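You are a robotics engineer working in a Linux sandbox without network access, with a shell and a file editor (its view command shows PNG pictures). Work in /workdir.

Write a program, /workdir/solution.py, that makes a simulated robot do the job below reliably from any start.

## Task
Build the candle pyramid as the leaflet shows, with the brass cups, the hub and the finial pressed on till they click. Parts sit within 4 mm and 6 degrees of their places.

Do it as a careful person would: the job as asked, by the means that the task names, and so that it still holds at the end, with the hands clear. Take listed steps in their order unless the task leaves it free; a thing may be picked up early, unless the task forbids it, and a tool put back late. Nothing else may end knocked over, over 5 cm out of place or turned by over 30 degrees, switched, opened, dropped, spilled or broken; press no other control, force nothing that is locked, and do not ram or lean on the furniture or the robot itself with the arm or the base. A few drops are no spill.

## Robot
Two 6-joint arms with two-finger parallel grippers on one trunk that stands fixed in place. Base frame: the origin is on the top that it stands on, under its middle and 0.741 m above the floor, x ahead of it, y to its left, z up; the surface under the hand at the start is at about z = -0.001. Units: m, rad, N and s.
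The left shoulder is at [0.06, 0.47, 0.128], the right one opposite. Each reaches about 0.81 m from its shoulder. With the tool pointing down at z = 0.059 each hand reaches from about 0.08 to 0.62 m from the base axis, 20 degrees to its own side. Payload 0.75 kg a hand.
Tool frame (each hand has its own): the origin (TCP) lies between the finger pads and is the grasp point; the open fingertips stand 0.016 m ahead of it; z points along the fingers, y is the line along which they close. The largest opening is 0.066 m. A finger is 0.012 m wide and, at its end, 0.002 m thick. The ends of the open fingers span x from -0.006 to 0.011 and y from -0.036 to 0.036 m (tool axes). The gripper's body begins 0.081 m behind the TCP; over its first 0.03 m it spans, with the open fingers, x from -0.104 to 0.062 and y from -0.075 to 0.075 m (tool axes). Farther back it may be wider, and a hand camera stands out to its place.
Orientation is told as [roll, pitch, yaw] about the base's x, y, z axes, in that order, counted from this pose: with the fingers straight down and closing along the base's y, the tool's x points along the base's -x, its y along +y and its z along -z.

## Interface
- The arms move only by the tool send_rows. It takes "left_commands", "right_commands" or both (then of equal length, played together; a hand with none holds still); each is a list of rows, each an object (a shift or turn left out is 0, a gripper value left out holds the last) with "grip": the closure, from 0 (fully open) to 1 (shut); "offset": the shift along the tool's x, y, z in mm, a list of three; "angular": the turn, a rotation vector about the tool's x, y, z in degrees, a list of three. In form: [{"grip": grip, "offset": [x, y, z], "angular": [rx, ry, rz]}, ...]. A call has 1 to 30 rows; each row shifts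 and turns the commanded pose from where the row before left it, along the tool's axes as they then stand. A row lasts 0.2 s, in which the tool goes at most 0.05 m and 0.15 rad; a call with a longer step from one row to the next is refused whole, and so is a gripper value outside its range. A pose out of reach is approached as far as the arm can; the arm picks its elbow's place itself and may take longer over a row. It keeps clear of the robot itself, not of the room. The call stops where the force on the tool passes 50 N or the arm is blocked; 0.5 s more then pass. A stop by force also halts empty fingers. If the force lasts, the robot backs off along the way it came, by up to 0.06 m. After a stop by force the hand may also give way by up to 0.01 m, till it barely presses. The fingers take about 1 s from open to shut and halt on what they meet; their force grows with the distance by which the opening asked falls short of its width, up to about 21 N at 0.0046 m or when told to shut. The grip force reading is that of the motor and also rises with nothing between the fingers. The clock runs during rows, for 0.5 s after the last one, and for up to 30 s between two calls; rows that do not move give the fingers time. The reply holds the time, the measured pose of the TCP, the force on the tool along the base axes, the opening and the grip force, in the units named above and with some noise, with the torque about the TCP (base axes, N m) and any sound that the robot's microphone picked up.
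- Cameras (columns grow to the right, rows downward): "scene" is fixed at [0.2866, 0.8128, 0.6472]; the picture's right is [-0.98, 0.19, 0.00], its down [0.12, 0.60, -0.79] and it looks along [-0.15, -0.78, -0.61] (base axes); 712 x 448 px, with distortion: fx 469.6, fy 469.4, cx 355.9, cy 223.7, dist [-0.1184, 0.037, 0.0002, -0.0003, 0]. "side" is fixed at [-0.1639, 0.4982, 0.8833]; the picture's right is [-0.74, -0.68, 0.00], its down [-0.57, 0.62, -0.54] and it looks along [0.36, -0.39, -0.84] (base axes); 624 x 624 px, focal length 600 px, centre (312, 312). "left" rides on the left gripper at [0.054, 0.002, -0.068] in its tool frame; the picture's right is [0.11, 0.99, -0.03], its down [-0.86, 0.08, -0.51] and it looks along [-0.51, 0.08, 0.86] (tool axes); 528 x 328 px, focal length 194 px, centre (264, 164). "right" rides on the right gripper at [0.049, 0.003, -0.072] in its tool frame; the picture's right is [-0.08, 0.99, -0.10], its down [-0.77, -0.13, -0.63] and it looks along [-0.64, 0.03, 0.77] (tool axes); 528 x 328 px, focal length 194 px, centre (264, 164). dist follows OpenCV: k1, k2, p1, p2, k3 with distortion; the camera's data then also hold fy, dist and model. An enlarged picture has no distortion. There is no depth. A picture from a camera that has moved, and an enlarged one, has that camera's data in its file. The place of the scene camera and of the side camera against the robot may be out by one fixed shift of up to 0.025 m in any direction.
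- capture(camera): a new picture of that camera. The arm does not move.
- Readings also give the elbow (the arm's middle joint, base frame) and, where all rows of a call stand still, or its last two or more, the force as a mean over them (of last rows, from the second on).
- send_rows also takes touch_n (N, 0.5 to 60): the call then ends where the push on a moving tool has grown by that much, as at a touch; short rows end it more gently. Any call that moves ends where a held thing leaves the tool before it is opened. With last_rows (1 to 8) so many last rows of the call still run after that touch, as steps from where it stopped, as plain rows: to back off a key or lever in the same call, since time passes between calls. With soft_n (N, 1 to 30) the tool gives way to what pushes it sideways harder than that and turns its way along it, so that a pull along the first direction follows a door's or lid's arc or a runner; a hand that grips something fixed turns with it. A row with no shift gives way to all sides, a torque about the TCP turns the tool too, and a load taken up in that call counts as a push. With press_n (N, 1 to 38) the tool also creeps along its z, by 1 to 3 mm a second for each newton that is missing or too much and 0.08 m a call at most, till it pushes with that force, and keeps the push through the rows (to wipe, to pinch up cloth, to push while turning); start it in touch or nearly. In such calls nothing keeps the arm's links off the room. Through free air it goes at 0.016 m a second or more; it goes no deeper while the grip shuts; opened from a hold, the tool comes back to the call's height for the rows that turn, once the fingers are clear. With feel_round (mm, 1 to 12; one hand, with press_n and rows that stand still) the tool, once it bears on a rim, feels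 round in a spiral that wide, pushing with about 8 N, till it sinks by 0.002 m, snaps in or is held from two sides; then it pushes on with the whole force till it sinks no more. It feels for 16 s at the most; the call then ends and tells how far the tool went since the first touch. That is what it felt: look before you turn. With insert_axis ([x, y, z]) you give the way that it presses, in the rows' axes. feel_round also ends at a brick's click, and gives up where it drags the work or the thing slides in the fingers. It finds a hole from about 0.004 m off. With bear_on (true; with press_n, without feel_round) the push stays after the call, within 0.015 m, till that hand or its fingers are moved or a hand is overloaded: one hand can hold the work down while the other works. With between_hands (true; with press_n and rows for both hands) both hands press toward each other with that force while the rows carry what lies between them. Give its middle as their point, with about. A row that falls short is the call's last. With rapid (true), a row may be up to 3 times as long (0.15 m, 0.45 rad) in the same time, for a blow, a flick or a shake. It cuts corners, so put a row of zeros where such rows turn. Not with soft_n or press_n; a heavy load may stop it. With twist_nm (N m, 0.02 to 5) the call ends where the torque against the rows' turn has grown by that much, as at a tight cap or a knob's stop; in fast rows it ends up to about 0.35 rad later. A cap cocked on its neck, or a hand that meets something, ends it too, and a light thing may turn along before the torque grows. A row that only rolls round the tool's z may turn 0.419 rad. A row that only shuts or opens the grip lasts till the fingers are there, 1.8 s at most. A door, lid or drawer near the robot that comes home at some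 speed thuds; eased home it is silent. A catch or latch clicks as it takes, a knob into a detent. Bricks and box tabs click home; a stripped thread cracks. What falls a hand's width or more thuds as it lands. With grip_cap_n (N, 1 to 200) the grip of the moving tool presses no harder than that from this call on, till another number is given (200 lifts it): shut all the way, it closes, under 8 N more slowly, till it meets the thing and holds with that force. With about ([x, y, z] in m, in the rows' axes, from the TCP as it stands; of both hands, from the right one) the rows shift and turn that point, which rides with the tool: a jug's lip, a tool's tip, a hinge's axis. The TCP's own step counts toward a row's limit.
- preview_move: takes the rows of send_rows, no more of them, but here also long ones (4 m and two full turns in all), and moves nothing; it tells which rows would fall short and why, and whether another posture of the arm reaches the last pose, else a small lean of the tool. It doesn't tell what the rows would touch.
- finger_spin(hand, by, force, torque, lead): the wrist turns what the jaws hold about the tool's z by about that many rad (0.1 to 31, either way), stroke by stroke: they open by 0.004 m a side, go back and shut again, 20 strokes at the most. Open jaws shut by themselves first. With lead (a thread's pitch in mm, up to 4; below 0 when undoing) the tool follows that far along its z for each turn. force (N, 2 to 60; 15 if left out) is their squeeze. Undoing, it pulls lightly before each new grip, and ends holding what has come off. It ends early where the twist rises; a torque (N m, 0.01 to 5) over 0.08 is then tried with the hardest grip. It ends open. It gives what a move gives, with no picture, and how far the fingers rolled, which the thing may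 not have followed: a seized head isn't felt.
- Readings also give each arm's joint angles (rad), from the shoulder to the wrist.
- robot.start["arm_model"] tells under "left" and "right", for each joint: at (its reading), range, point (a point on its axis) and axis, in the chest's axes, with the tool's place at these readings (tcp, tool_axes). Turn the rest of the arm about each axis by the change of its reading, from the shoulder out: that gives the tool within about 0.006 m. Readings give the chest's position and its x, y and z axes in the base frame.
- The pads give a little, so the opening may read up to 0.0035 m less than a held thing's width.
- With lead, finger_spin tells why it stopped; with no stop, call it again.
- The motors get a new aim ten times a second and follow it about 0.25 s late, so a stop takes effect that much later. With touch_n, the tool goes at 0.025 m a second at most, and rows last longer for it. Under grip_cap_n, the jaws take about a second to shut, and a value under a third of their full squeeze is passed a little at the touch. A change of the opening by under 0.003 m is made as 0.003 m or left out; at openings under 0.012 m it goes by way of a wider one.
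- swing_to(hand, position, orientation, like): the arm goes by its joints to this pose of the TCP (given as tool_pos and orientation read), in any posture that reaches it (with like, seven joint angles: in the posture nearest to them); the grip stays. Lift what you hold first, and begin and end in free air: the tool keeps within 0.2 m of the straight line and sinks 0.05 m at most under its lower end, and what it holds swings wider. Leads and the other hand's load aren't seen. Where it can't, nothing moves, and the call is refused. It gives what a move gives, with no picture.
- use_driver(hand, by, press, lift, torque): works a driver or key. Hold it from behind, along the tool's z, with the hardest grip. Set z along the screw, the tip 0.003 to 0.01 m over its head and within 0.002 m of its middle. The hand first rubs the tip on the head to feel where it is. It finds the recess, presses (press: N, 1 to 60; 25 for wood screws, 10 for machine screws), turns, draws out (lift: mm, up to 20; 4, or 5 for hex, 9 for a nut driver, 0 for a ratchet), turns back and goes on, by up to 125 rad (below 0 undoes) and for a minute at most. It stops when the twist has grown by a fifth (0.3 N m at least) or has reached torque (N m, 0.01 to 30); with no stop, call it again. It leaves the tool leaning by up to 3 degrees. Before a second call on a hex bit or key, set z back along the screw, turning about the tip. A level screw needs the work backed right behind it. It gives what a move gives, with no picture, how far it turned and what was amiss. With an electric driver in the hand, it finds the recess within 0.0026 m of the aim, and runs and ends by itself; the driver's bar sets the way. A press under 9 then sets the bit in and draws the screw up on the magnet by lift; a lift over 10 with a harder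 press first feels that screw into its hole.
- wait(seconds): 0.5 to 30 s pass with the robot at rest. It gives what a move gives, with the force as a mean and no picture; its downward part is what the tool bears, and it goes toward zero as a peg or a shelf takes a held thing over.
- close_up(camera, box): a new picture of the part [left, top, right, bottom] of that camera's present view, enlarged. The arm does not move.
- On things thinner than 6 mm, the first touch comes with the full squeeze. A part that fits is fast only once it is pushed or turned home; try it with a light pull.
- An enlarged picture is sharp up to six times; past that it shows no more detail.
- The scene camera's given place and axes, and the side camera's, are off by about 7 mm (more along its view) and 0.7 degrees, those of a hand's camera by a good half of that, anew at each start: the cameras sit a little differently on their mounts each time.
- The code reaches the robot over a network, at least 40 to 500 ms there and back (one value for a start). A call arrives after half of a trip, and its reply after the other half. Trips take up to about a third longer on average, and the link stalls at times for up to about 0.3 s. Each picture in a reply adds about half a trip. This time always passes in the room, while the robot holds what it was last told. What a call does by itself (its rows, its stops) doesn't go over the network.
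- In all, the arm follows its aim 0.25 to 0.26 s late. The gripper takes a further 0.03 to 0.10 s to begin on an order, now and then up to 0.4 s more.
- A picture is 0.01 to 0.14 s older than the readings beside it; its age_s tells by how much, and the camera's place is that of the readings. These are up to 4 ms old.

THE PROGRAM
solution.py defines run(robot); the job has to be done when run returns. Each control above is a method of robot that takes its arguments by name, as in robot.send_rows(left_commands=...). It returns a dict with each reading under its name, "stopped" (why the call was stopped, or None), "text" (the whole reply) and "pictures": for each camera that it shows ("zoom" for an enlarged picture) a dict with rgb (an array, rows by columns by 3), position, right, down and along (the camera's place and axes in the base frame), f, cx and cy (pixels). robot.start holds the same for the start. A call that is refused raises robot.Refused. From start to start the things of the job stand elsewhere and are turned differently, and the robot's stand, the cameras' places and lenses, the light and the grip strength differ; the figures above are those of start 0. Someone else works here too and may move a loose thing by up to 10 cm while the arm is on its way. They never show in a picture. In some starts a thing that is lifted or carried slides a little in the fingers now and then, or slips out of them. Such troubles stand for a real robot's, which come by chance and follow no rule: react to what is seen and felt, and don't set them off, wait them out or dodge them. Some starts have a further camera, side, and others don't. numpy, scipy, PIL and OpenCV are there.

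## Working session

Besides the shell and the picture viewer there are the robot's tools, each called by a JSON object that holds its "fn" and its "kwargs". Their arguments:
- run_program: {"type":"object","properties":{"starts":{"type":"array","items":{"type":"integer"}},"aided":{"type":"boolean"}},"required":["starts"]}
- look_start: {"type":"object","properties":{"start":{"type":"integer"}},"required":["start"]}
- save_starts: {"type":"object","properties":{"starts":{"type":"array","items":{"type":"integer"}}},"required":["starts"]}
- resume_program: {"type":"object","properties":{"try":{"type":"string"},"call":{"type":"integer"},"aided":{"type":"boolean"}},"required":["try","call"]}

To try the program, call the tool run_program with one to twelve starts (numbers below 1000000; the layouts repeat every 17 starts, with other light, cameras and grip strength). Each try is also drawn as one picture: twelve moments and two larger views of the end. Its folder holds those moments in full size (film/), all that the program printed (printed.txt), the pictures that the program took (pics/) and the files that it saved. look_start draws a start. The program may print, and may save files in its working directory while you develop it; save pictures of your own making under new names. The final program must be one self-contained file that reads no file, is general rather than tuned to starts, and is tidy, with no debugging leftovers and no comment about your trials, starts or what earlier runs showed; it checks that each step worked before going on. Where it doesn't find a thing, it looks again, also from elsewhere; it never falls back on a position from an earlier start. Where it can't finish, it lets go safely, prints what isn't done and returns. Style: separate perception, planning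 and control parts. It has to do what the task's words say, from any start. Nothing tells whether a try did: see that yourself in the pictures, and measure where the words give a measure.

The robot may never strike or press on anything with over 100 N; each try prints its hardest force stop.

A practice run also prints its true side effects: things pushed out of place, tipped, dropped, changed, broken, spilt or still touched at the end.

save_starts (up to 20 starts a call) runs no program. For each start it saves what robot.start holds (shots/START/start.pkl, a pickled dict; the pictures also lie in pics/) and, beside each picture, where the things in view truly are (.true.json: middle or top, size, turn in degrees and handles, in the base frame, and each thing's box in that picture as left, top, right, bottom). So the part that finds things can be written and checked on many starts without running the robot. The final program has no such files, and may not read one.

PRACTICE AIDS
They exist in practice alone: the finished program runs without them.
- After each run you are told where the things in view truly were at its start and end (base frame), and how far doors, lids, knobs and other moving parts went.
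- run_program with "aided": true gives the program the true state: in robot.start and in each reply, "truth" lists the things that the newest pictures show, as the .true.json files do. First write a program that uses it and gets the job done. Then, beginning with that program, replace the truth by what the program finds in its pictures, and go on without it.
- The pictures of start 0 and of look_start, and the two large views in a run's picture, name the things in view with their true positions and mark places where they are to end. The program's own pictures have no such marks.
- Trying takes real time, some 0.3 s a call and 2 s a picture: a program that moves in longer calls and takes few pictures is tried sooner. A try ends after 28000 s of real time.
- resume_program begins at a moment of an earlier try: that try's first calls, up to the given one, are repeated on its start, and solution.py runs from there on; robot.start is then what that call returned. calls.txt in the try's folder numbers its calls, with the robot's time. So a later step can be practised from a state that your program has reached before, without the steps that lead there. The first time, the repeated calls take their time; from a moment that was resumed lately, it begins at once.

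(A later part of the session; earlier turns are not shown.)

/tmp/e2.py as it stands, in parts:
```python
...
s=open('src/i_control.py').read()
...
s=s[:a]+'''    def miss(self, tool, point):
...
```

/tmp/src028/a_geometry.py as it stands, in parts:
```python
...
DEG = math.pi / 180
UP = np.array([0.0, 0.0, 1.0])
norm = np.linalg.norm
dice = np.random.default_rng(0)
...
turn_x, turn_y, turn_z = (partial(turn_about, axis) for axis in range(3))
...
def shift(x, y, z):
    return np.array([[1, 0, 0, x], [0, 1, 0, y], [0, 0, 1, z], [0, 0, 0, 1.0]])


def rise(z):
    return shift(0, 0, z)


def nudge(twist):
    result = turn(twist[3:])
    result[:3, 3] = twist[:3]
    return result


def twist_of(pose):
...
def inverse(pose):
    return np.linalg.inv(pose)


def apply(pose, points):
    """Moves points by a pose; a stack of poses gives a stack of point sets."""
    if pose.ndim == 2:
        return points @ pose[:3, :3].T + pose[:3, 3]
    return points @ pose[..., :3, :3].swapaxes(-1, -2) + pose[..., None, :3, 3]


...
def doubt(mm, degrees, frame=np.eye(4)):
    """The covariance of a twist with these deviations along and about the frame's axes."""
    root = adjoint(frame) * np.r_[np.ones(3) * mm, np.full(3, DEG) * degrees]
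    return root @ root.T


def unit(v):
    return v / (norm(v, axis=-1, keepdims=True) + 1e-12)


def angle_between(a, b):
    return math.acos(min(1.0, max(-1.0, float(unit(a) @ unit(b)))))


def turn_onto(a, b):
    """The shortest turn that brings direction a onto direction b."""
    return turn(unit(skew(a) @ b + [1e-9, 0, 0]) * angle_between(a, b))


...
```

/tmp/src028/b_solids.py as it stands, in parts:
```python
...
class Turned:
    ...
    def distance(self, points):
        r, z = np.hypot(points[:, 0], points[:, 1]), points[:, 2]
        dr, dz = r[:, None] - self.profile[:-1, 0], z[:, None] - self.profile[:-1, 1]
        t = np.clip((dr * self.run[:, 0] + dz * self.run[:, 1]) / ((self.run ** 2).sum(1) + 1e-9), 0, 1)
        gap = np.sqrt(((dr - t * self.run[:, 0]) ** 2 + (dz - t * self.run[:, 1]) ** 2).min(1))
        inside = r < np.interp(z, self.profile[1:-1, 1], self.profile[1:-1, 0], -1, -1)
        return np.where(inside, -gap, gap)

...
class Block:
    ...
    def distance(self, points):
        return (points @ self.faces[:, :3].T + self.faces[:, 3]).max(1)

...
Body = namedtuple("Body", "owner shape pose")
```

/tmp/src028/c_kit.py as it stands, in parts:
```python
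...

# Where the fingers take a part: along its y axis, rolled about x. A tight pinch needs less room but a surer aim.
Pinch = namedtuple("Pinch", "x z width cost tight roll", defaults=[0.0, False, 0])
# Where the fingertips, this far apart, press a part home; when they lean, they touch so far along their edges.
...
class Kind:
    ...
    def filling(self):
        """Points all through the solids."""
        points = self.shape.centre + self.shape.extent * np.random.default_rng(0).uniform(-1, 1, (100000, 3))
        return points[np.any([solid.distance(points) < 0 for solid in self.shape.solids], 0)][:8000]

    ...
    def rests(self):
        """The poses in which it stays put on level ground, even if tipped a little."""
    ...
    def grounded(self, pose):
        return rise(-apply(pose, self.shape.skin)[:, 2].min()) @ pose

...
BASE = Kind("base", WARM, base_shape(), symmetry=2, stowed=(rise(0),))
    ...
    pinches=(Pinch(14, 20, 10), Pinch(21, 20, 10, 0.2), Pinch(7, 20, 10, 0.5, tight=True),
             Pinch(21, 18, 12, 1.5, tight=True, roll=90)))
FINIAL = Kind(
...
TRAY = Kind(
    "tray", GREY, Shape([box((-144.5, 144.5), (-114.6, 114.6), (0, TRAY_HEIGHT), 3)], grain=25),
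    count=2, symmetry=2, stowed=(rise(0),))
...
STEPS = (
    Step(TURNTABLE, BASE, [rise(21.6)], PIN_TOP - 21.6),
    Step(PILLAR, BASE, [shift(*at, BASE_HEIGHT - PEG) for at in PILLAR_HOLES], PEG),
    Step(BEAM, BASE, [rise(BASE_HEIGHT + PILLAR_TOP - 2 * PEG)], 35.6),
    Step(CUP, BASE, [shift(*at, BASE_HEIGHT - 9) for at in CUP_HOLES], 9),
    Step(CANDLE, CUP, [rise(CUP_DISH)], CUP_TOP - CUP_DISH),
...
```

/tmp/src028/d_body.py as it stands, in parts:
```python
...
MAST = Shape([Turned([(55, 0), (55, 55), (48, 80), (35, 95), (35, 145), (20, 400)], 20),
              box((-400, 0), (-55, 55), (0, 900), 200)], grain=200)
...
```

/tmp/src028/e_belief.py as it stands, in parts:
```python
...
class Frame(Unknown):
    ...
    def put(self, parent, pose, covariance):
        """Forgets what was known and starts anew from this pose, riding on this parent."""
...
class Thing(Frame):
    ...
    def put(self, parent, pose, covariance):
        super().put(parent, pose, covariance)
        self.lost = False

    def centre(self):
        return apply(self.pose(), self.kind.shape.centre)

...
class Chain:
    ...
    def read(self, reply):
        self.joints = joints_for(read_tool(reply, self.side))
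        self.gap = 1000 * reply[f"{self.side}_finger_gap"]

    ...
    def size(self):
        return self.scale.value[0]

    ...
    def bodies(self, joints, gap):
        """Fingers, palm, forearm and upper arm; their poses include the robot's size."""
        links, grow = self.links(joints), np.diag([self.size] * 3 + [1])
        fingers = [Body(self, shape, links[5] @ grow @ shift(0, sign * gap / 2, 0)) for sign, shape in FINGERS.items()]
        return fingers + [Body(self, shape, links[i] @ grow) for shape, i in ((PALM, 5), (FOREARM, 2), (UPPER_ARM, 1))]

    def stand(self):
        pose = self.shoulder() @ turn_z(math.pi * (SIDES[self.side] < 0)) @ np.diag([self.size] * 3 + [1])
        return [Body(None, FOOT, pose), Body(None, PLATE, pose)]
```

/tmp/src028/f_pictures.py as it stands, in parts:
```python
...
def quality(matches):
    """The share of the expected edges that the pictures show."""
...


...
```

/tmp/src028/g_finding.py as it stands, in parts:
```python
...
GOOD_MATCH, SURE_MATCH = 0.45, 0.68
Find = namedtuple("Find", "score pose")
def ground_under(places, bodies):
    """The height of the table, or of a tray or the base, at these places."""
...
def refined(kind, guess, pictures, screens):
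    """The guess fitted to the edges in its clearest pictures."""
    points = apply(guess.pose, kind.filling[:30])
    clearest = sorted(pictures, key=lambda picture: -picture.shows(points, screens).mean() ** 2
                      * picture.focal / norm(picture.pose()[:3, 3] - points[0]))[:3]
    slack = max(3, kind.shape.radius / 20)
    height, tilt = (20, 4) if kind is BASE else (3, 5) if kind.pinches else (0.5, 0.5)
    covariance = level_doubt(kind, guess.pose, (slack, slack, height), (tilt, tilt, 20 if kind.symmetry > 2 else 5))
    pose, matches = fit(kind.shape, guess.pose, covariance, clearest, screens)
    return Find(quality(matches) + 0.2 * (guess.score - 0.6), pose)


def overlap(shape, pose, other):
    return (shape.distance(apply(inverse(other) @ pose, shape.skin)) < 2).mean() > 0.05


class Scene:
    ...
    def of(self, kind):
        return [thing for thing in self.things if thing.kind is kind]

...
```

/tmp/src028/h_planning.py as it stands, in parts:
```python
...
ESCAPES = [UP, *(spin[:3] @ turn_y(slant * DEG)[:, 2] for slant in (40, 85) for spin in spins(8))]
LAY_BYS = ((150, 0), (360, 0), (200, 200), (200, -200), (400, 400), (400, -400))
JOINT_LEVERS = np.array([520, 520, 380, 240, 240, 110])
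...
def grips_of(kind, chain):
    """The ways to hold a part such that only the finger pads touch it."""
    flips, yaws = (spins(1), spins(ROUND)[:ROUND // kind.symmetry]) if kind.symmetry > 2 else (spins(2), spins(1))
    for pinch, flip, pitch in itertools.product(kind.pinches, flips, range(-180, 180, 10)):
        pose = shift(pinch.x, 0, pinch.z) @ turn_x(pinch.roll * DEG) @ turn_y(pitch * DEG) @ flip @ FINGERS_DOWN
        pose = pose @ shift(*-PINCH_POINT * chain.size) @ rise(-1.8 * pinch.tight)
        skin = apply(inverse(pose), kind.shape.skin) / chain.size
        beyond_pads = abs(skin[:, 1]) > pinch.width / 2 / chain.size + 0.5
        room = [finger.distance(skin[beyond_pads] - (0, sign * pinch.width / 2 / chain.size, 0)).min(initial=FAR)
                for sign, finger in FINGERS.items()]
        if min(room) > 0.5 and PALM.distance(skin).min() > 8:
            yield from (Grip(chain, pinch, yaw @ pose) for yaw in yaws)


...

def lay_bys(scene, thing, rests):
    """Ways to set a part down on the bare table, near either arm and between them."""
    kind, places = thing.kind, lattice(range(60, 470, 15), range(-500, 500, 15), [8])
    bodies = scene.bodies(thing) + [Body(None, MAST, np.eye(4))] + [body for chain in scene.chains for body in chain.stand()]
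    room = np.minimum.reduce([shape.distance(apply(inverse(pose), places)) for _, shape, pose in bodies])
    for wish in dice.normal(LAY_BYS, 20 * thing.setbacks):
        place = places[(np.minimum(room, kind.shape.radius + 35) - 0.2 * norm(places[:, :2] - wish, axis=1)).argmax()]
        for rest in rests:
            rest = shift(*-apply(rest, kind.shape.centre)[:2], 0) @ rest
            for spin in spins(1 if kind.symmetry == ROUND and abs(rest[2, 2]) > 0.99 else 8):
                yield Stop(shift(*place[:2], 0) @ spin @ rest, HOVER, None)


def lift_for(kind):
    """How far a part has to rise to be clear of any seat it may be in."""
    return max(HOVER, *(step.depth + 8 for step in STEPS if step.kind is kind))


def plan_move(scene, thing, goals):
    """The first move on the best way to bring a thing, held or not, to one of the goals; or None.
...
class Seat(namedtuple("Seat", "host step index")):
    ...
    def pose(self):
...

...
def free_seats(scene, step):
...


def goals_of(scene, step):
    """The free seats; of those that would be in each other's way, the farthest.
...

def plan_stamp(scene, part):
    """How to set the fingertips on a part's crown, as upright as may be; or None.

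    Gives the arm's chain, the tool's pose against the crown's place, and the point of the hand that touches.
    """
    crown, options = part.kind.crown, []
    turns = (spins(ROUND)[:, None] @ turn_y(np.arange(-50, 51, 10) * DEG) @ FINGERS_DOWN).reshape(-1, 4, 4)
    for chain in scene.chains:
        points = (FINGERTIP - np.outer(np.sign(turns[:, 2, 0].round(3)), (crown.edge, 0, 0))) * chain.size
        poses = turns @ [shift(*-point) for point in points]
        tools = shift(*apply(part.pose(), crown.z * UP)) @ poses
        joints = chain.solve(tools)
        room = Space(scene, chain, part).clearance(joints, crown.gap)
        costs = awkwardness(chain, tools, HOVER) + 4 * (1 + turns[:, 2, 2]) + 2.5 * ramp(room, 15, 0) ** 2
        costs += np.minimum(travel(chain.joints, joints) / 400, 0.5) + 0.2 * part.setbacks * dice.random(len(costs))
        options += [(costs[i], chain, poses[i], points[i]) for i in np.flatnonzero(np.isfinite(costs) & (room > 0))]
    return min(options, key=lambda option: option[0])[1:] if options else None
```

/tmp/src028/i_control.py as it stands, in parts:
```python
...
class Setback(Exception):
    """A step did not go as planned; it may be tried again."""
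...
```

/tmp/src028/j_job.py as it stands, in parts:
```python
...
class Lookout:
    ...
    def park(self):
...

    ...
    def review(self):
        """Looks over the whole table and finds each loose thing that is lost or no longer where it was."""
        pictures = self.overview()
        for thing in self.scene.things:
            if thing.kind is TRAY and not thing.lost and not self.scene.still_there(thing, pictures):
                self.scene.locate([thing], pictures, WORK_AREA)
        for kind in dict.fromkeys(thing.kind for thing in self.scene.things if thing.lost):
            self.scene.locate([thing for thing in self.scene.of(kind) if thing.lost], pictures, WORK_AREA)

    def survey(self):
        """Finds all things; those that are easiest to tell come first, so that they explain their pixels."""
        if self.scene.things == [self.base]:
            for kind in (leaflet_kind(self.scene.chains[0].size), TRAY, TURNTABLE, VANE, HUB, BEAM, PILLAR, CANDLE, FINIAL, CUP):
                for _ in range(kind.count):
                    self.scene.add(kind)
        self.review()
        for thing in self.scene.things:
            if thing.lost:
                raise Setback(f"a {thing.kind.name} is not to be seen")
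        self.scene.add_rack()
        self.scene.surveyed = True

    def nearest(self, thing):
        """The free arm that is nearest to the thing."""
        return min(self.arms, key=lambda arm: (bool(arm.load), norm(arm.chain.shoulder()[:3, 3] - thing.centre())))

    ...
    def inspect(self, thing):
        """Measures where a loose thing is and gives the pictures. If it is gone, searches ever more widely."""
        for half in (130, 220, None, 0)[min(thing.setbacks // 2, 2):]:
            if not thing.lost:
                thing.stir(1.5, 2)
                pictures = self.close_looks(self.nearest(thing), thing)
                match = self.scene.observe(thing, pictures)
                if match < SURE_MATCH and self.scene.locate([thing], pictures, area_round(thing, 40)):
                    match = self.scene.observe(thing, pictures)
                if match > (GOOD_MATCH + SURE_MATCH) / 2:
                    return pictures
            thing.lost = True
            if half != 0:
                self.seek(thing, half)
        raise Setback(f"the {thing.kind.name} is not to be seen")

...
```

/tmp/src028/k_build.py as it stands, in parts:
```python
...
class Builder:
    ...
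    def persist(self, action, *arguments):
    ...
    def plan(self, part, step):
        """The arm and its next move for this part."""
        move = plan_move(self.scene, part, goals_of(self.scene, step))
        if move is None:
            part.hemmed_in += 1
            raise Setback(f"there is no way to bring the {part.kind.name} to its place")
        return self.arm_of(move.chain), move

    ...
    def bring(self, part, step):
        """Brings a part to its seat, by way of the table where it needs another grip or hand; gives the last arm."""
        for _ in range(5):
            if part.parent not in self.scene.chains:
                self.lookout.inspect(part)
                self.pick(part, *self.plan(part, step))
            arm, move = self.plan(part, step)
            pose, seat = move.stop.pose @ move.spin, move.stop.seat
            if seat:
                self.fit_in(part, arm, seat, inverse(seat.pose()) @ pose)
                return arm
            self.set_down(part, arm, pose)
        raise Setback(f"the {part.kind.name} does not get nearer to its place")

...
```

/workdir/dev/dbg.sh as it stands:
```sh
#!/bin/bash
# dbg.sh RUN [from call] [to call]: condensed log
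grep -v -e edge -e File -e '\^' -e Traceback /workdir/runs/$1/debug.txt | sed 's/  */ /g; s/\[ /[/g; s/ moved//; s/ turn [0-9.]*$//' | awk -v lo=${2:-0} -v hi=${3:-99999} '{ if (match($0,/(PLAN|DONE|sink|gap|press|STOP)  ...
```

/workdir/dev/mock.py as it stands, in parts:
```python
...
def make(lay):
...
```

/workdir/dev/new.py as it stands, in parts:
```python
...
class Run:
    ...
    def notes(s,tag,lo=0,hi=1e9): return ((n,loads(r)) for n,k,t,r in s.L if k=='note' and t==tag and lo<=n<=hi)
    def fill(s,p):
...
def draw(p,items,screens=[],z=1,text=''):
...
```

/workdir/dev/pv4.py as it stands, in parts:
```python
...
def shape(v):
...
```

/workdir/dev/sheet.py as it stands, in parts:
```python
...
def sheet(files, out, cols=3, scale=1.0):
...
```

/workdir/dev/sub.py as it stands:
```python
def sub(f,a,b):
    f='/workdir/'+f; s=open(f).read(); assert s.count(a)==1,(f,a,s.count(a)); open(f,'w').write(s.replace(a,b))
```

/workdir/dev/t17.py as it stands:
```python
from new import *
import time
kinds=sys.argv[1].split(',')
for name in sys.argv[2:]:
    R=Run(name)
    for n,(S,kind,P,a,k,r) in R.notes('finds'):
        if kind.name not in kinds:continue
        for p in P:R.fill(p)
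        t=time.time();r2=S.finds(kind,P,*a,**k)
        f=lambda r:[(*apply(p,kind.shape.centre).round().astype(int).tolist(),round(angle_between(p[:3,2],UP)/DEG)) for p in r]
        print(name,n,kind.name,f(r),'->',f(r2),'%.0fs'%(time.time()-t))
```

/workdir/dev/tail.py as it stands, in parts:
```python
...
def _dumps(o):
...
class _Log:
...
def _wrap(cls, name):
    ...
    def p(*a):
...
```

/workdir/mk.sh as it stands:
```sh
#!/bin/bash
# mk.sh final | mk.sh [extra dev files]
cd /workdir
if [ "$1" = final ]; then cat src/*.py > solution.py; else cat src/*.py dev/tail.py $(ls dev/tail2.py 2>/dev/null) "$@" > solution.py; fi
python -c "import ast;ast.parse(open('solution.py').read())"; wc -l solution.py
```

```bash
cd /workdir/dev && sed -n 114,124p ../src/a_geometry.py; cat res.py; python - <<'E'
from sub import sub
f='src/c_kit.py'
sub(f,'''# Where the fingers take a part: along its y axis, rolled about x. A tight pinch needs less room but a surer aim.
Pinch = namedtuple("Pinch", "x z width cost tight roll", defaults=[0.0, False, 0])''',
'''# Where the fingers take a part, and along which of its axes. A tight pinch needs less room but a surer aim.
Pinch = namedtuple("Pinch", "x z width cost tight along", defaults=[0.0, False, "y"])
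PINCH_TURNS = {"x": turn_z(90 * DEG), "y": np.eye(4), "z": turn_x(90 * DEG)}''')
sub(f,"Pinch(21, 18, 12, 1.5, tight=True, roll=90)))",'Pinch(21, 18, 12, 1.5, tight=True, along="z"), Pinch(0, 0.5, 6, 3, along="x")))')
sub(f,"tight=True, roll=90",'tight=True, along="z"')
f='src/h_planning.py'
sub(f,"turn_x(pinch.roll * DEG)","PINCH_TURNS[pinch.along]")
sub(f,'''def lift_for(kind):''','''def tippings(thing, share):
    """Poses just above the table from which a thing topples into a more upright rest, this share of the way there."""
    up = thing.pose()[2, :3]
    turns = [turn_onto(up, rest[2, :3]) for rest in thing.kind.rests if rest[2, 2] > max(up[2], 0) + 0.1]
    return [rise(8) @ thing.kind.grounded(turn_onto(apply(nudge(share * twist_of(whole)), up), UP)) for whole in turns]


def lift_for(kind):''')
sub(f,'''def plan_stamp(scene, part):''','''def plan_step(scene, part, step):
    """The next move toward a seat or, for a part that keeps lying hopelessly, one that tips it over; or None."""
    shares = (1, 0.85, 0.7, 0.6) if part.hemmed_in > 1 else ()
    aims = [goals_of(scene, step)] + [list(lay_bys(scene, part, tippings(part, share))) for share in shares]
    return next(filter(None, (plan_move(scene, part, goals) for goals in aims if goals)), None)


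def plan_stamp(scene, part):''')
sub('src/k_build.py',"plan_move(self.scene, part, goals_of(self.scene, step))","plan_step(self.scene, part, step)")
E
cat > t19.py <<'E'
"""t19.py KIND N scenes: drop one part at random, can it be brought?"""
from mock import *
import mock
kind=globals()[sys.argv[1]]
def settle(k,P):
    sk=k.shape.skin-k.filling.mean(0);d=-P[2,:3]
    for _ in range(400):
        D=unit(d+np.vstack([np.zeros(3),dice.normal(size=(40,3))*.01]));d=D[(sk@D.T).max(0).argmin()]
    c=apply(P,k.shape.centre);return k.grounded(shift(*c)@turn_onto(P[:3,:3]@d,-UP)@shift(*-c)@P)
tilt=lambda P:round(angle_between(P[:3,2],UP)/DEG)
@new._wrap(Builder,'set_down')
def _(f,s,part,arm,pose):
    f(s,part,arm,pose);part.put(None,settle(part.kind,part.pose()),doubt(1,1));mock.o[-1]='%s%s>%d:%d'%(arm.side[0],part.pinch.along,tilt(pose),tilt(part.pose()))
for lay in sys.argv[3:]:
    B=make(lay);k=[s.kind for s in STEPS].index(kind)
    for step in STEPS[:k+1]:
        while len(free_seats(B.scene,step))>(step.kind is kind):B.persist(B.add_part,step)
    B.lookout.park();
    for a in B.arms:a.robot=None
    open('scenes/999.pkl','wb').write(new._dumps(B.lookout));blob=open('scenes/999.pkl','rb').read()
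    for i in range(int(sys.argv[2])):
        open('scenes/9%s.pkl'%os.getpid(),'wb').write(blob);B=make('9%s'%os.getpid());os.remove('scenes/9%s.pkl'%os.getpid());S=B.scene;part=[t for t in S.of(kind) if not t.seat][0]
        while True:
            P=shift(dice.uniform(100,450),dice.uniform(-350,350),0)@turn_z(dice.uniform(0,7))@kind.rests[i%len(kind.rests)]
            P=rise(ground_under(apply(P,kind.shape.centre)[None,:2],S.bodies())[0])@P
            if min(sh.distance(apply(inverse(q)@rise(1.5)@P,kind.shape.skin)).min() for _,sh,q in S.bodies(part)+[b for c in S.chains for b in c.stand()]+[Body(None,MAST,np.eye(4))])>0:break
        part.put(None,P,doubt(1,1));t=time.time();c=part.centre().round()
        try:B.persist(B.add_part,STEPS[k]);r='ok'
        except Setback as e:r='FAIL'
        print(lay,c,tilt(P),r,'%.0fs'%(time.time()-t),*['!' if x.startswith('!there') else x for x in mock.o if x[0]!='~'],flush=True)
    os.remove('scenes/999.pkl') if os.path.exists('scenes/999.pkl') else 0
E
(timeout 560 python t19.py VANE 18 74 > /tmp/m1.txt 2>&1 &); sleep 8; timeout 550 python t19.py VANE 18 67 > /tmp/m2.txt 2>&1; sleep 10; cat /tmp/m1.txt /tmp/m2.txt | cut -c1-200
```

```text
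def angle_between(a, b):
    return math.acos(min(1.0, max(-1.0, float(unit(a) @ unit(b)))))


def turn_onto(a, b):
    """The shortest turn that brings direction a onto direction b."""
    return turn(unit(skew(a) @ b + [1e-9, 0, 0]) * angle_between(a, b))


"""res.py RUN CALL [stop kind]: builds a dev solution that continues from the state noted at that call"""
from new import *
import base64,subprocess
R=Run(sys.argv[1]);n=int(sys.argv[2])
b=[r for m,k,t,r in R.L if k=='note' and t=='state' and m==n]
if not b: print('states at',[m for m,k,t,r in R.L if k=='note' and t=='state']);sys.exit()
open('/tmp/resume.py','w').write(f'''
_stop_at={(sys.argv[3] if len(sys.argv)>3 else None)!r}
def _dev_run(robot):
    import base64
    b=_loads(base64.b64decode({base64.b64encode(b[0])!r}));robot.n={n}
    for arm in b.arms: arm.in_step=False
    b.fitting=getattr(b,'fitting',None)
    _upgrade(b.scene)
    for arm in b.arms: arm.bearing=0;arm.trail=getattr(arm,'trail',[])
    b.lookout.calibrate=b.lookout.survey=int
    if '_dev_go' in _G: return _dev_go(b)
    b.build()
''')
subprocess.run(['/workdir/mk.sh','/tmp/resume.py',*sys.argv[4:]])
74 [186. 272.  28.] 167 ok 42s ! ! lx>96:79 rz>49:30 vanL
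74 [158. 149.  10.] 134 ok 60s ! ! lx>167:167 > lx>96:79 rz>49:30 ry>30:30 vanL
74 [215. 239.  29.] 79 ok 23s ! ! lz>49:30 ly>30:30 vanL
74 [196. -47.   6.] 30 ok 1s vanL
74 [191. 141.   7.] 44 ok 5s ! ! ly>30:30 vanL
74 [ 219. -130.   48.] 90 ok 28s ! ! rz>79:79 rz>49:30 > ry>30:30 vanL
74 [ 370. -183.   28.] 167 ok 61s ! ! rx>167:167 rx>96:79 rz>49:43 ry>30:30 vanL
74 [174. 110.  10.] 134 FAIL 63s ! ! lx>167:167 lx>96:79 lz>49:30 ! ! ! ! ! ! !
74 [152.  44.  11.] 79 ok 26s ! ! lz>49:43 vanL
74 [  89. -202.    6.] 30 ok 2s ry>30:30 vanL
74 [133. 132.   7.] 44 ok 1s vanL
74 [269. 189.  48.] 90 FAIL 15s ! ! ! ! ! ! ! ! !
74 [247. 108.  10.] 167 FAIL 47s ! ! ! ! ! ! ! ! !
74 [338. 288.  28.] 134 ok 60s ! ! lx>167:167 rx>96:79 rz>49:30 ry>30:30 vanL
74 [188.  87.  11.] 79 ok 23s ! ! rz>49:43 ry>30:30 vanL
74 [160. -97.   6.] 30 ok 2s ry>30:30 vanL
74 [342. 263.  25.] 44 ok 1s vanL
74 [359. 212.  66.] 90 ok 32s ! ! lz>79:79 lz>49:43 ly>30:30 vanL
67 [359.  88.  10.] 167 FAIL 46s ! ! ! ! ! ! ! ! !
67 [324. 201.  28.] 134 ok 100s ! ! > lx>167:167 lx>167:167 lx>96:79 lz>49:30 vanL
67 [ 301. -160.   29.] 79 ok 29s ! ! rz>49:30 vanR
67 [298. 176.  24.] 30 ok 1s vanL
67 [413. 302.  25.] 44 ok 1s vanL
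67 [ 268. -170.   66.] 90 ok 52s ! ! rz>90:90 lz>79:79 lz>49:30 vanL
67 [250. 235.  28.] 167 ok 46s ! ! lx>96:79 lz>49:44 vanL
67 [343. 263.  28.] 134 ok 79s ! ! lx>167:167 lx>96:79 lz>49:30 vanL
67 [300. 211.  29.] 79 FAIL 43s ! ! lz>49:44 ! ! ! ! ! ! !
67 [  70. -195.    6.] 30 ok 3s ry>30:30 vanR
67 [105. 195.   7.] 44 ok 3s vanL
67 [404.   3.  48.] 90 ok 42s ! ! lz>79:79 lz>49:30 vanL
```

```bash
cd /workdir/dev && rm -f scenes/9*.pkl; python - <<'E'
from sub import sub
f='src/c_kit.py'
sub(f,'Pinch(0, 0.5, 6, 3, along="x")))','Pinch(0, 0.5, 6, 3), Pinch(0, 0.5, 6, 3, along="x")))')
E
sed -i "s/except Setback as e:r='FAIL'/except Setback as e:r='FAIL at %s %s'%(part.pose()[:2,3].round(),part.centre().round())/; s/kind.rests\[i%len(kind.rests)\]/kind.rests[i%int(os.environ.get('R',len(kind.rests)))]/" t19.py; (R=3 timeout 560 python t19.py VANE 18 74 > /tmp/m1.txt 2>&1 &); sleep 8; R=3 timeout 550 python t19.py VANE 18 67 > /tmp/m2.txt 2>&1; sleep 10; cat /tmp/m1.txt /tmp/m2.txt | cut -c1-200
```

```text
74 [ 354. -117.   28.] 167 ok 78s ! ! rx>167:167 rx>96:79 rz>49:30 ry>30:30 vanL
74 [ 400. -123.   28.] 134 ok 66s ! ! ! rx>167:167 rx>96:79 rz>49:43 ry>30:30 vanL
74 [207. 278.  29.] 79 ok 26s ! ! lz>49:30 ly>30:30 vanL
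74 [209.  71.  10.] 167 ok 50s ! ! lx>96:79 lz>49:30 ly>30:30 vanL
74 [309.  15.  28.] 134 ok 79s ! ! lx>167:167 lx>96:79 lz>49:44 vanL
74 [410. 349.  29.] 79 ok 25s ! ! lz>49:30 vanL
74 [175. -43.  10.] 167 ok 75s ! ! rx>167:167 rx>96:79 rz>49:43 ry>30:30 vanL
74 [206. 105.  10.] 134 ok 71s ! ! lx>167:167 lx>96:79 lz>49:30 vanL
74 [196.  34.  11.] 79 ok 27s ! ! rz>49:44 ry>30:30 vanL
67 [279.  21.  28.] 167 FAIL at [247. -10.] [279.  21.  28.] 122s ! ! ! ! ! ! ! ! !
67 [164. 126.  28.] 134 ok 93s ! ! ly>167:167 lx>96:79 lz>49:30 vanL
67 [ 120. -156.   11.] 79 ok 33s ! ! rz>49:30 ry>30:30 vanR
67 [ 316. -363.   10.] 167 ok 63s ! ! rx>96:79 rz>49:30 vanR
67 [394.  67.  10.] 134 ok 90s ! ! rx>167:167 > rx>96:79 rz>49:30 vanR
67 [407.   3.  11.] 79 ok 30s ! ! rz>49:30 ry>30:30 vanR
67 [392. 104.  10.] 167 ok 90s ! ! lx>167:167 lx>96:79 lz>49:30 vanL
```

```bash
cd /workdir/dev && rm -f scenes/9*.pkl; python - <<'E'
from sub import sub
f='src/h_planning.py'
sub(f,"LAY_BYS = ((150, 0), (360, 0), (200, 200), (200, -200), (400, 400), (400, -400))","BETWEEN_ARMS, NEAR_ARMS = ((150, 0), (360, 0)), ((200, 200), (200, -200), (400, 400), (400, -400))")
sub(f,'''def lay_bys(scene, thing, rests):
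    """Ways to set a part down on the bare table, near either arm and between them."""''','''def lay_bys(scene, thing, rests, wishes=BETWEEN_ARMS + NEAR_ARMS):
    """Ways to set a part down on the bare table, at about these places."""''')
sub(f,"dice.normal(LAY_BYS,","dice.normal(wishes,")
sub(f,"tippings(part, share)))","tippings(part, share), NEAR_ARMS))")
f='src/g_finding.py'
sub(f,'''    return Find(quality(matches) + 0.2 * (guess.score - 0.6), pose)


def overlap(shape, pose, other):
    return (shape.distance(apply(inverse(other) @ pose, shape.skin)) < 2).mean() > 0.05
''','''    return Find(quality(matches) + 0.2 * (guess.score - 0.6) - 2 * buried_share(kind, pose, screens), pose)


def buried_share(kind, pose, bodies):
    """How much of a lying part would be inside a tray or the base; an upright one may stand in a hole."""
    points = apply(pose, kind.filling[:300])
    return sum((shape.solids[0].distance(apply(inverse(at), points)) < -2).mean() for owner, shape, at in bodies
               if owner.kind in (BASE, TRAY) and abs(pose[2, 2]) < 0.5)


def overlap(shape, pose, other):
    return (shape.distance(apply(inverse(other) @ pose, shape.skin)) < 2).mean() > 0.05
''')
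f='src/j_job.py'
sub(f,'''        for kind in dict.fromkeys(thing.kind for thing in self.scene.things if thing.lost):
''','''        lost = sorted((thing for thing in self.scene.things if thing.lost), key=lambda thing: -thing.setbacks)
        for kind in dict.fromkeys(thing.kind for thing in lost):
''')
sub(f,'''[thing for thing in self.scene.of(kind) if thing.lost], pictures''','''[thing for thing in lost if thing.kind is kind], pictures''')
sub(f,'''            if thing.lost:
                raise Setback(f"a {thing.kind.name} is not to be seen")
''','''            if thing.lost:
                self.suspect_mix_up(thing)
                raise Setback(f"a {thing.kind.name} is not to be seen")
        for thing in self.scene.things:
            thing.setbacks = 0
''')
sub(f,'''    def nearest(self, thing):''','''    def suspect_mix_up(self, thing):
        """A thing that stays lost may have been taken for another of its colour; those are sought anew, after it."""
        thing.setbacks += 1
        if thing.setbacks % 3 == 2:
            for other in self.scene.things:
                other.lost |= other.kind.colour == thing.kind.colour and other is not self.base

    def nearest(self, thing):''')
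E
python t17.py candle,finial,cup 028_start56 2>&1 | head -3 | cut -c1-260;  python t17.py candle,finial,cup 028_start74 028_start72 028_start76 028_start61 028_start62| cut -c1-260; python res.py 028_start74 0
```

```text
028_start56 154 candle [(266, 364, 41, 0), (268, 308, 41, 4), (170, -269, 10, 91), (273, 191, 40, 1)] -> [(266, 364, 41, 0), (271, 249, 40, 0), (269, 308, 41, 3), (273, 191, 40, 0)] 1s
028_start56 154 finial [] -> [] 1s
028_start56 154 cup [(6, 314, 13, 2), (120, 288, 13, 2), (57, 205, 13, 3), (162, 211, 13, 2)] -> [(120, 288, 13, 4), (6, 314, 13, 1), (57, 205, 13, 3), (162, 211, 13, 2)] 3s
028_start74 146 candle [(262, 292, 40, 1), (263, 234, 40, 1), (260, 408, 41, 0), (261, 350, 40, 1)] -> [(263, 234, 40, 1), (262, 292, 40, 0), (260, 408, 41, 0), (261, 350, 40, 0)] 1s
028_start74 146 finial [(191, -295, 7, 89)] -> [(191, -295, 7, 89)] 1s
028_start74 146 cup [(49, 234, 12, 1), (151, 248, 12, 1), (179, 170, 13, 110)] -> [(151, 248, 12, 2), (49, 234, 12, 1), (179, 170, 12, 109)] 6s
028_start74 198 cup [(137, 322, 4, 17)] -> [(136, 321, 7, 28)] 4s
028_start74 580 cup [(139, 322, 10, 45)] -> [(139, 322, 10, 45)] 1s
028_start72 151 candle [(384, 351, 40, 0), (375, 294, 40, 0), (392, 408, 41, 0), (401, 466, 40, 2)] -> [(384, 351, 41, 0), (375, 294, 41, 0), (401, 466, 40, 1), (392, 408, 40, 0)] 1s
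028_start72 151 finial [(235, -333, 8, 88)] -> [(235, -333, 8, 88)] 1s
028_start72 151 cup [(232, 281, 13, 0), (84, 371, 12, 1), (240, 397, 12, 1), (268, 481, 12, 1)] -> [(232, 281, 13, 1), (84, 371, 12, 1), (240, 397, 12, 2), (268, 481, 12, 2)] 3s
028_start72 388 cup [] -> [] 0s
028_start72 397 cup [(190, 320, 13, 178)] -> [(190, 320, 13, 178)] 1s
028_start72 602 cup [(247, 480, 10, 45)] -> [(247, 480, 10, 45)] 1s
028_start72 646 candle [(349, 386, 41, 2)] -> [(349, 386, 41, 2)] 0s
028_start72 689 candle [(348, 327, 41, 0)] -> [(348, 327, 41, 0)] 0s
028_start72 732 candle [(351, 443, 41, 0)] -> [(351, 443, 41, 0)] 0s
028_start72 777 candle [] -> [] 0s
028_start72 789 candle [] -> [] 0s
028_start72 800 candle [(345, 269, 40, 1)] -> [(345, 269, 40, 0)] 0s
028_start76 143 candle [(323, 240, 40, 0), (321, 181, 40, 0), (327, 356, 41, 0), (325, 298, 40, 0)] -> [(323, 240, 40, 0), (321, 181, 40, 0), (325, 298, 40, 0), (327, 356, 41, 0)] 1s
028_start76 143 finial [(172, -371, 25, 88)] -> [(172, -370, 25, 88)] 1s
028_start76 143 cup [(73, 293, 12, 1), (259, 184, 21, 2), (125, 186, 12, 0), (187, 319, 11, 108)] -> [(259, 184, 21, 3), (125, 186, 12, 0), (73, 293, 12, 2), (187, 319, 11, 107)] 3s
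028_start76 369 cup [] -> [] 0s
028_start76 380 cup [(28, 239, 10, 44)] -> [(28, 239, 10, 44)] 1s
028_start61 153 candle [(355, 217, 41, 0), (372, 331, 41, 0), (381, 388, 41, 1), (363, 274, 41, 0)] -> [(355, 217, 41, 0), (372, 331, 41, 0), (381, 388, 41, 1), (363, 274, 41, 0)] 1s
028_start61 153 finial [(139, -301, 26, 87)] -> [(139, -301, 26, 87)] 1s
028_start61 153 cup [(294, 226, 20, 2), (185, 308, 12, 5), (157, 240, 12, 4), (128, 303, 12, 4)] -> [(294, 226, 20, 2), (185, 307, 12, 6), (157, 240, 12, 3), (128, 303, 12, 4)] 3s
028_start62 155 candle [(327, 259, 41, 0), (336, 316, 41, 0), (318, 202, 41, 0), (345, 373, 40, 1)] -> [(336, 316, 41, 0), (327, 259, 41, 0), (345, 373, 41, 1), (318, 202, 41, 0)] 1s
028_start62 155 finial [(128, -315, 9, 88)] -> [(128, -315, 9, 88)] 1s
028_start62 155 cup [(96, 238, 12, 0), (110, 315, 12, 2), (183, 184, 13, 106), (262, 340, 25, 11)] -> [(96, 238, 13, 1), (110, 315, 12, 2), (263, 341, 28, 45), (183, 185, 12, 107)] 3s
028_start62 581 cup [(263, 341, 28, 45)] -> [(263, 341, 28, 45)] 1s
states at [198, 255, 303, 345, 406, 459, 504, 573, 653, 708, 752, 796, 838, 893, 943, 996, 1054, 1144, 1221, 1323, 1330, 1335, 1340, 1345, 1350, 1354, 1359, 1363, 1367]
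```

```bash
cd /workdir/dev && python - <<'E'
from sub import sub
f='src/j_job.py'
sub(f,'''        """Measures where a loose thing is and gives the pictures. If it is gone, searches ever more widely."""
''','''        """Measures where a loose thing is and gives the pictures. If it is gone, searches ever more widely.

        Where one thing has been moved, a tray may have been too.
        """
        last_place = thing.centre()
''')
sub(f,'''                if match > (GOOD_MATCH + SURE_MATCH) / 2:
''','''                if match > (GOOD_MATCH + SURE_MATCH) / 2:
                    if norm(thing.centre() - last_place) > 20:
                        self.review()
''')
E
python res.py 028_start74 1323
```

```text
2434 solution.py
```

{"fn": "resume_program", "kwargs": {"try": "028_start74", "call": 1323}}

```text
start 74: the program ran to its end; ended at 2779 s after 162 calls; force stops 0; side effects: the hand isn't clear of py finial; picture: runs/029_start74/film.png
truly, at the start (base frame, m): pyramid base middle [0.386, 0.055, 0.025], turned -76.0 degrees; turntable middle [0.383, 0.315, 0.084], turned 153.0 degrees; turned pillar middle [0.383, 0.414, 0.069], turned -85.0 degrees; turned pillar middle [0.386, 0.237, 0.069], turned 63.0 degrees; cross beam middle [0.215, -0.207, 0.009], turned 133.0 degrees; slim red candle middle [0.266, 0.412, 0.035], turned 73.0 degrees; slim red candle middle [0.267, 0.353, 0.035], turned 128.0 degrees; slim red candle middle [0.268, 0.294, 0.035], turned 119.0 degrees; slim red candle middle [0.269, 0.235, 0.035], turned -170.0 degrees; wooden vane middle [0.399, -0.129, 0.029], turned 103.0 degrees; wooden vane middle [0.428, -0.251, 0.029], turned -77.0 degrees; wooden vane middle [0.452, -0.117, 0.029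], turned 103.0 degrees; wooden vane middle [0.48, -0.239, 0.029], turned -77.0 degrees; wooden vane middle [0.504, -0.105, 0.029], turned 103.0 degrees; wooden vane middle [0.532, -0.227, 0.029], turned -77.0 degrees; brass candle cup middle [0.156, 0.25, 0.006], turned 78.0 degrees
truly, at the end (base frame, m): pyramid base middle [0.385, 0.056, 0.025], turned -76.0 degrees; turntable middle [0.384, 0.056, 0.089], turned 94.0 degrees; turned pillar middle [0.4, -0.003, 0.069], turned -56.0 degrees; turned pillar middle [0.37, 0.115, 0.069], turned -118.0 degrees; cross beam middle [0.385, 0.056, 0.133], turned 104.0 degrees; slim red candle middle [0.426, 0.125, 0.052], turned -153.0 degrees; slim red candle middle [0.316, 0.097, 0.052], turned -53.0 degrees; slim red candle middle [0.454, 0.015, 0.052], turned -166.0 degrees; slim red candle middle [0.344, -0.013, 0.052], turned -110.0 degrees; wooden vane middle [0.446, 0.057, 0.169], turned 0.0 degrees; wooden vane middle [0.352, 0.003, 0.168], turned -120.0 degrees; wooden vane middle [0.353, 0.111, 0.167], turned 120.0 degrees; wooden vane middle [0.415, 0.111, 0.168], turned 60.0 degrees; wooden vane middle [0.415, 0.003, 0.169], turned -60.0 degrees; wooden vane middle [0.321, 0.057, 0.168], turned 180.0 degrees; brass candle cup middle [0.344, -0.013, 0.015], turned 92.0 degrees
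Trying again, as there is no way to bring the vane to its place.
calls 1485 cpu 59
```

```bash
cd /workdir/dev && ./dbg.sh 029_start74 | head -64 | cut -c1-110; python res.py 028_start72 0
```

```text
 see vane [1328, 1331] q=0.79 [-0. 0. -0.2] tilt 168.9
Trying again, as there is no way to bring the vane to its place.
 see vane [1332, 1335] q=0.80 [0.1 -0.1 0.2] tilt 168.6
 PLAN 1335 vane left (0, 0.5) lean 8/7 lay-by [147. 86. 24.]
 see vane [1339] q=0.81 [-0.1 0. -0.2] tilt 168.0
 sink 1341 +4 left 0.3 z 23.5 [-0.2 -0.3] F 1
 gap 1346 left nominal 5.0
 see vane [1348] q=0.84 [-0. -0.1 0.1] tilt 168.7
 PLAN 1348 vane left (0, 0.5) lean 7/5 lay-by [423. 519. 24.]
 see vane [1351] q=0.88 [0.1 0. 0. ] tilt 167.1
 sink 1353 +2 left -0.4 z 9.8 [0.2 0.1] F 1
 see vane [1361, 1364] q=0.75 [0.2 -0. -0.5] tilt 168.1
 PLAN 1364 vane left (0, 0.5) lean 51/44 lay-by [144. 156. 19.]
 see vane [1368] q=0.81 [0.2 -0.2 -0.1] tilt 168.2
 sink 1370 +5 left -0.3 z 22.7 [-0.1 0. ] F 1
 gap 1376 left nominal 5.0
 see vane [1378] q=0.80 [0.7 -0.3 -0. ] tilt 167.8
 PLAN 1378 vane left (0, 0.5) lean 51/45 lay-by [144. 156. 19.]
 see vane [1382] q=0.88 [-0.2 0. 0. ] tilt 95.0
 sink 1384 +2 left -0.9 z 22.2 [0.2 0.8] F 2
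 see vane [1392, 1395] q=0.20 [0. 0. 0.] tilt 95.6
 finds vane 1395 [(155, 111, 6, 43)]
 see vane [1392, 1395] q=0.84 [-0.1 0.1 0.1] tilt 43.3
 PLAN 1395 vane left (14, 20) lean 43/20 seat [395. 59. 159.]
 see vane [1400] q=0.72 [-0.4 0.3 0.2] tilt 43.6
 sink 1402 +4 left -0.9 z 12.5 [0.4 0. ] F 1
 gap 1407 left nominal 9.1
 see vane [1409] q=0.82 [-0.5 -1.6 -0.4] tilt 45.3
 PLAN 1409 vane left (14, 20) lean 46/19 seat [395. 59. 159.]
 see vane [1413] q=0.77 [-0.5 -0.1 0.3] tilt 1.0
 see hub [1414] q=0.83 [-0.3 -0.1 -0. ] tilt 0.9
 see hub [1418] q=0.72 [0. -0.1 0. ] tilt 1.2
 see vane [1418] q=0.81 [-0.2 0.1 0. ] tilt 1.5
 see hub [1419] q=0.75 [-0. -0. 0.] tilt 1.3
 see vane [1419] q=0.82 [0. 0. 0.1] tilt 1.4
 sink 1424 +6 left 0.2 z 167.1 [-0.1 0.3] F 2
 sink 1430 +7 left 5.1 z 159.0 [0.3 -0.9] F 10
 see vane [1441] q=0.81 [1.2 -0.3 -0.1] tilt 1.4
 DONE 1441 vane [0.4 -0.1 -0.1 0.7 2.3 0.8]
 see finial [1446, 1449] q=0.91 [1.5 0.4 0.8] tilt 88.9
 PLAN 1449 finial right (0, 27.5) lean 18/68 seat [377. 59. 171.]
 see finial [1453] q=0.90 [0. 0. -0.2] tilt 88.9
 sink 1455 +3 left 0.1 z 7.4 [-0.6 0.1] F 3
 gap 1459 right nominal 16.1
 see finial [1461] q=0.90 [-0. 0.1 -0. ] tilt 88.8
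 PLAN 1461 finial right (0, 27.5) lean 18/68 seat [377. 59. 171.]
 see finial [1464] q=0.91 [-0. 0. -0.] tilt 1.7
 see hub [1465] q=0.85 [0.6 -0.5 -0.3] tilt 0.9
 spread 0.55
 spread 0.55
 sink 1467 +6 left -0.6 z 183.7 [-0.6 0.2] F 1
 SOUND 1481 heard snap
 sink 1473 +8 left 5.1 z 170.3 [0.7 -1. ] F 9
 see finial [1485] q=0.93 [-0.4 0.3 0.2] tilt 1.0
 DONE 1485 finial [0. 0.1 0.2 -0.1 -0.1 -0. ]
calls 1485 cpu 59
 {'swing_to': array([21. , 12.88]), 'send_rows': array([113. , 240.73]), 'close_up': array([28., 12.])}
states at [151, 208, 249, 309, 371, 381, 508, 552, 596, 639, 682, 725, 771, 843, 894, 945, 998, 1117, 1220, 1297, 1379]
```

```bash
cd /workdir/dev && sed -i "s/^    b.build()$/    b.build();b.lookout.park()/" res.py && python res.py 028_start72 381 hub
```

```text
2434 solution.py
```

{"fn": "resume_program", "kwargs": {"try": "028_start72", "call": 381}}

```text
start 72: the program ran to its end; ended at 2298 s after 809 calls; force stops 0; side effects: the hand isn't clear of py candle3; picture: runs/030_start72/film.png
truly, at the start (base frame, m): pyramid base middle [0.371, 0.094, 0.026], turned -70.0 degrees; turntable middle [0.458, 0.352, 0.08], turned 89.0 degrees; turned pillar middle [0.48, 0.413, 0.067], turned -82.0 degrees; turned pillar middle [0.455, 0.254, 0.067], turned 119.0 degrees; cross beam middle [0.174, -0.102, 0.002], turned 103.0 degrees; slim red candle middle [0.375, 0.429, 0.036], turned 71.0 degrees; slim red candle middle [0.367, 0.376, 0.036], turned -155.0 degrees; slim red candle middle [0.358, 0.323, 0.036], turned -148.0 degrees; slim red candle middle [0.35, 0.27, 0.036], turned -100.0 degrees; wooden vane middle [0.351, -0.122, 0.031], turned 89.0 degrees; wooden vane middle [0.35, -0.237, 0.031], turned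 -91.0 degrees; wooden vane middle [0.4, -0.123, 0.031], turned 89.0 degrees; wooden vane middle [0.398, -0.238, 0.031], turned -91.0 degrees; wooden vane middle [0.449, -0.124, 0.031], turned 89.0 degrees; wooden vane middle [0.447, -0.238, 0.031], turned -91.0 degrees; brass candle cup middle [0.082, 0.343, 0.009], turned -35.0 degrees
truly, at the end (base frame, m): pyramid base middle [0.37, 0.097, 0.026], turned -70.0 degrees; turntable middle [0.37, 0.097, 0.085], turned 64.0 degrees; turned pillar middle [0.351, 0.149, 0.067], turned 82.0 degrees; turned pillar middle [0.389, 0.045, 0.067], turned 18.0 degrees; cross beam middle [0.37, 0.097, 0.125], turned 110.0 degrees; slim red candle middle [0.4, 0.164, 0.051], turned -8.0 degrees; slim red candle middle [0.436, 0.066, 0.051], turned 22.0 degrees; slim red candle middle [0.338, 0.031, 0.051], turned -136.0 degrees; slim red candle middle [0.303, 0.128, 0.051], turned -89.0 degrees; wooden vane middle [0.351, -0.122, 0.031], turned 89.0 degrees; wooden vane middle [0.35, -0.237, 0.031], turned -91.0 degrees; wooden vane middle [0.4, -0.123, 0.031], turned 89.0 degrees; wooden vane middle [0.398, -0.238, 0.031], turned -91.0 degrees; wooden vane middle [0.449, -0.124, 0.031], turned 89.0 degrees; wooden vane middle [0.447, -0.238, 0.031], turned -91.0 degrees; brass candle cup middle [0.339, 0.031, 0.018], turned -108.0 degrees
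CRASH t('_stop_at') == step.kind.name: raise SystemError('dev stop')
                                             ^^^^^^^^^^^^^^^^^^^^^^^^^^^^^
SystemError: dev stop
calls 1190 cpu 37
```

```bash
cd /workdir/dev && grep -h "finds tray" ../runs/028_start72/debug.txt; ./dbg.sh 030_start72 | grep -E "finds|PLAN|DONE" | cut -c1-110 | head -60; python - <<'E'
from new import *
R=Run('030_start72')
for n,(L,P) in list(R.notes('overview'))[:1]:
    S=L.scene;P=[R.fill(p) for p in P]
    for t in S.of(TRAY):
        f=refined(TRAY,Find(.6,t.pose()),P,S.bodies(t));print(t.centre().round(),f.score,f.pose[:3,3].round())
    B=S.bodies();sheet([draw(p,B,B,528/p.size[0]) for p in P[:6]],'/workdir/view/t6.png',3,1)
E
```

```text
   finds tray 151 [(437, 372, 8, 0), (362, -193, 8, 0)]
 finds cup 388 []
 finds cup 398 [(190, 320, 12, 180)]
 PLAN 452 cup left (0, 12.5) lean 29/40 lay-by [234. 334. 19.]
 PLAN 469 cup left (0, 12.5) lean 30/39 lay-by [234. 214. 19.]
 PLAN 485 cup left (0, 23.5) lean 39/24 lay-by [173. 183. 2.]
 PLAN 498 cup left (0, 23.5) lean 40/23 lay-by [202. 182. 2.]
 PLAN 513 cup left (0, 23) lean 24/19 seat [470. 71. 7.]
 PLAN 526 cup left (0, 23) lean 24/20 seat [470. 71. 7.]
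 DONE 556 cup [0.3 0.2 0.3 -0.1 0.3 0. ]
 PLAN 563 cup left (0, 23) lean 20/20 seat [363. 33. 7.]
 PLAN 576 cup left (0, 23) lean 20/20 seat [363. 33. 7.]
 DONE 638 cup [0. -0. 0.3 -1.7 -0.8 0. ]
 PLAN 646 cup left (0, 23) lean 9/9 seat [431. 177. 8.]
 PLAN 660 cup left (0, 23) lean 10/10 seat [431. 177. 8.]
 DONE 691 cup [0.4 0.2 0.2 -0.3 0.5 -0. ]
 finds cup 697 [(247, 479, 10, 46)]
 PLAN 747 cup left (0, 23.5) lean 4/49 seat [324. 139. 7.]
 PLAN 763 cup left (0, 23.5) lean 5/50 seat [324. 139. 7.]
 DONE 786 cup [-0. -0.1 0.7 -0.5 0.7 0. ]
 finds candle 794 [(349, 385, 41, 0)]
 PLAN 842 candle left (0, 52) lean 0/0 seat [468. 73. 21.]
 PLAN 857 candle left (0, 52) lean 0/2 seat [468. 73. 21.]
 DONE 880 candle [0. -0.1 -0.1 0.1 0.5 -0. ]
 finds candle 886 [(347, 327, 41, 0)]
 PLAN 934 candle left (0, 52) lean 0/1 seat [363. 34. 21.]
 PLAN 951 candle left (0, 52) lean 0/1 seat [363. 34. 21.]
 DONE 975 candle [0. 0.1 0.2 0.2 -0.7 0. ]
 finds candle 981 [(360, 444, 55, 0)]
 PLAN 1030 candle left (0, 52) lean 0/0 seat [430. 179. 20.]
 PLAN 1047 candle left (0, 52) lean 0/1 seat [430. 179. 20.]
 DONE 1070 candle [0. 0.1 -0.1 0.1 0.1 -0. ]
 finds candle 1076 []
 finds candle 1086 []
 finds candle 1096 [(345, 270, 40, 0)]
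 PLAN 1154 candle left (0, 52) lean 0/0 seat [325. 140. 21.]
 PLAN 1170 candle left (0, 52) lean 0/0 seat [325. 140. 21.]
 DONE 1190 candle [-0.1 -0.2 0.2 0.1 -0.1 0. ]
[437. 372.   8.] 0.4806762146315518 [426. 353.  -1.]
[ 362. -193.    8.] 0.8135462748448222 [ 362. -193.   -1.]
```

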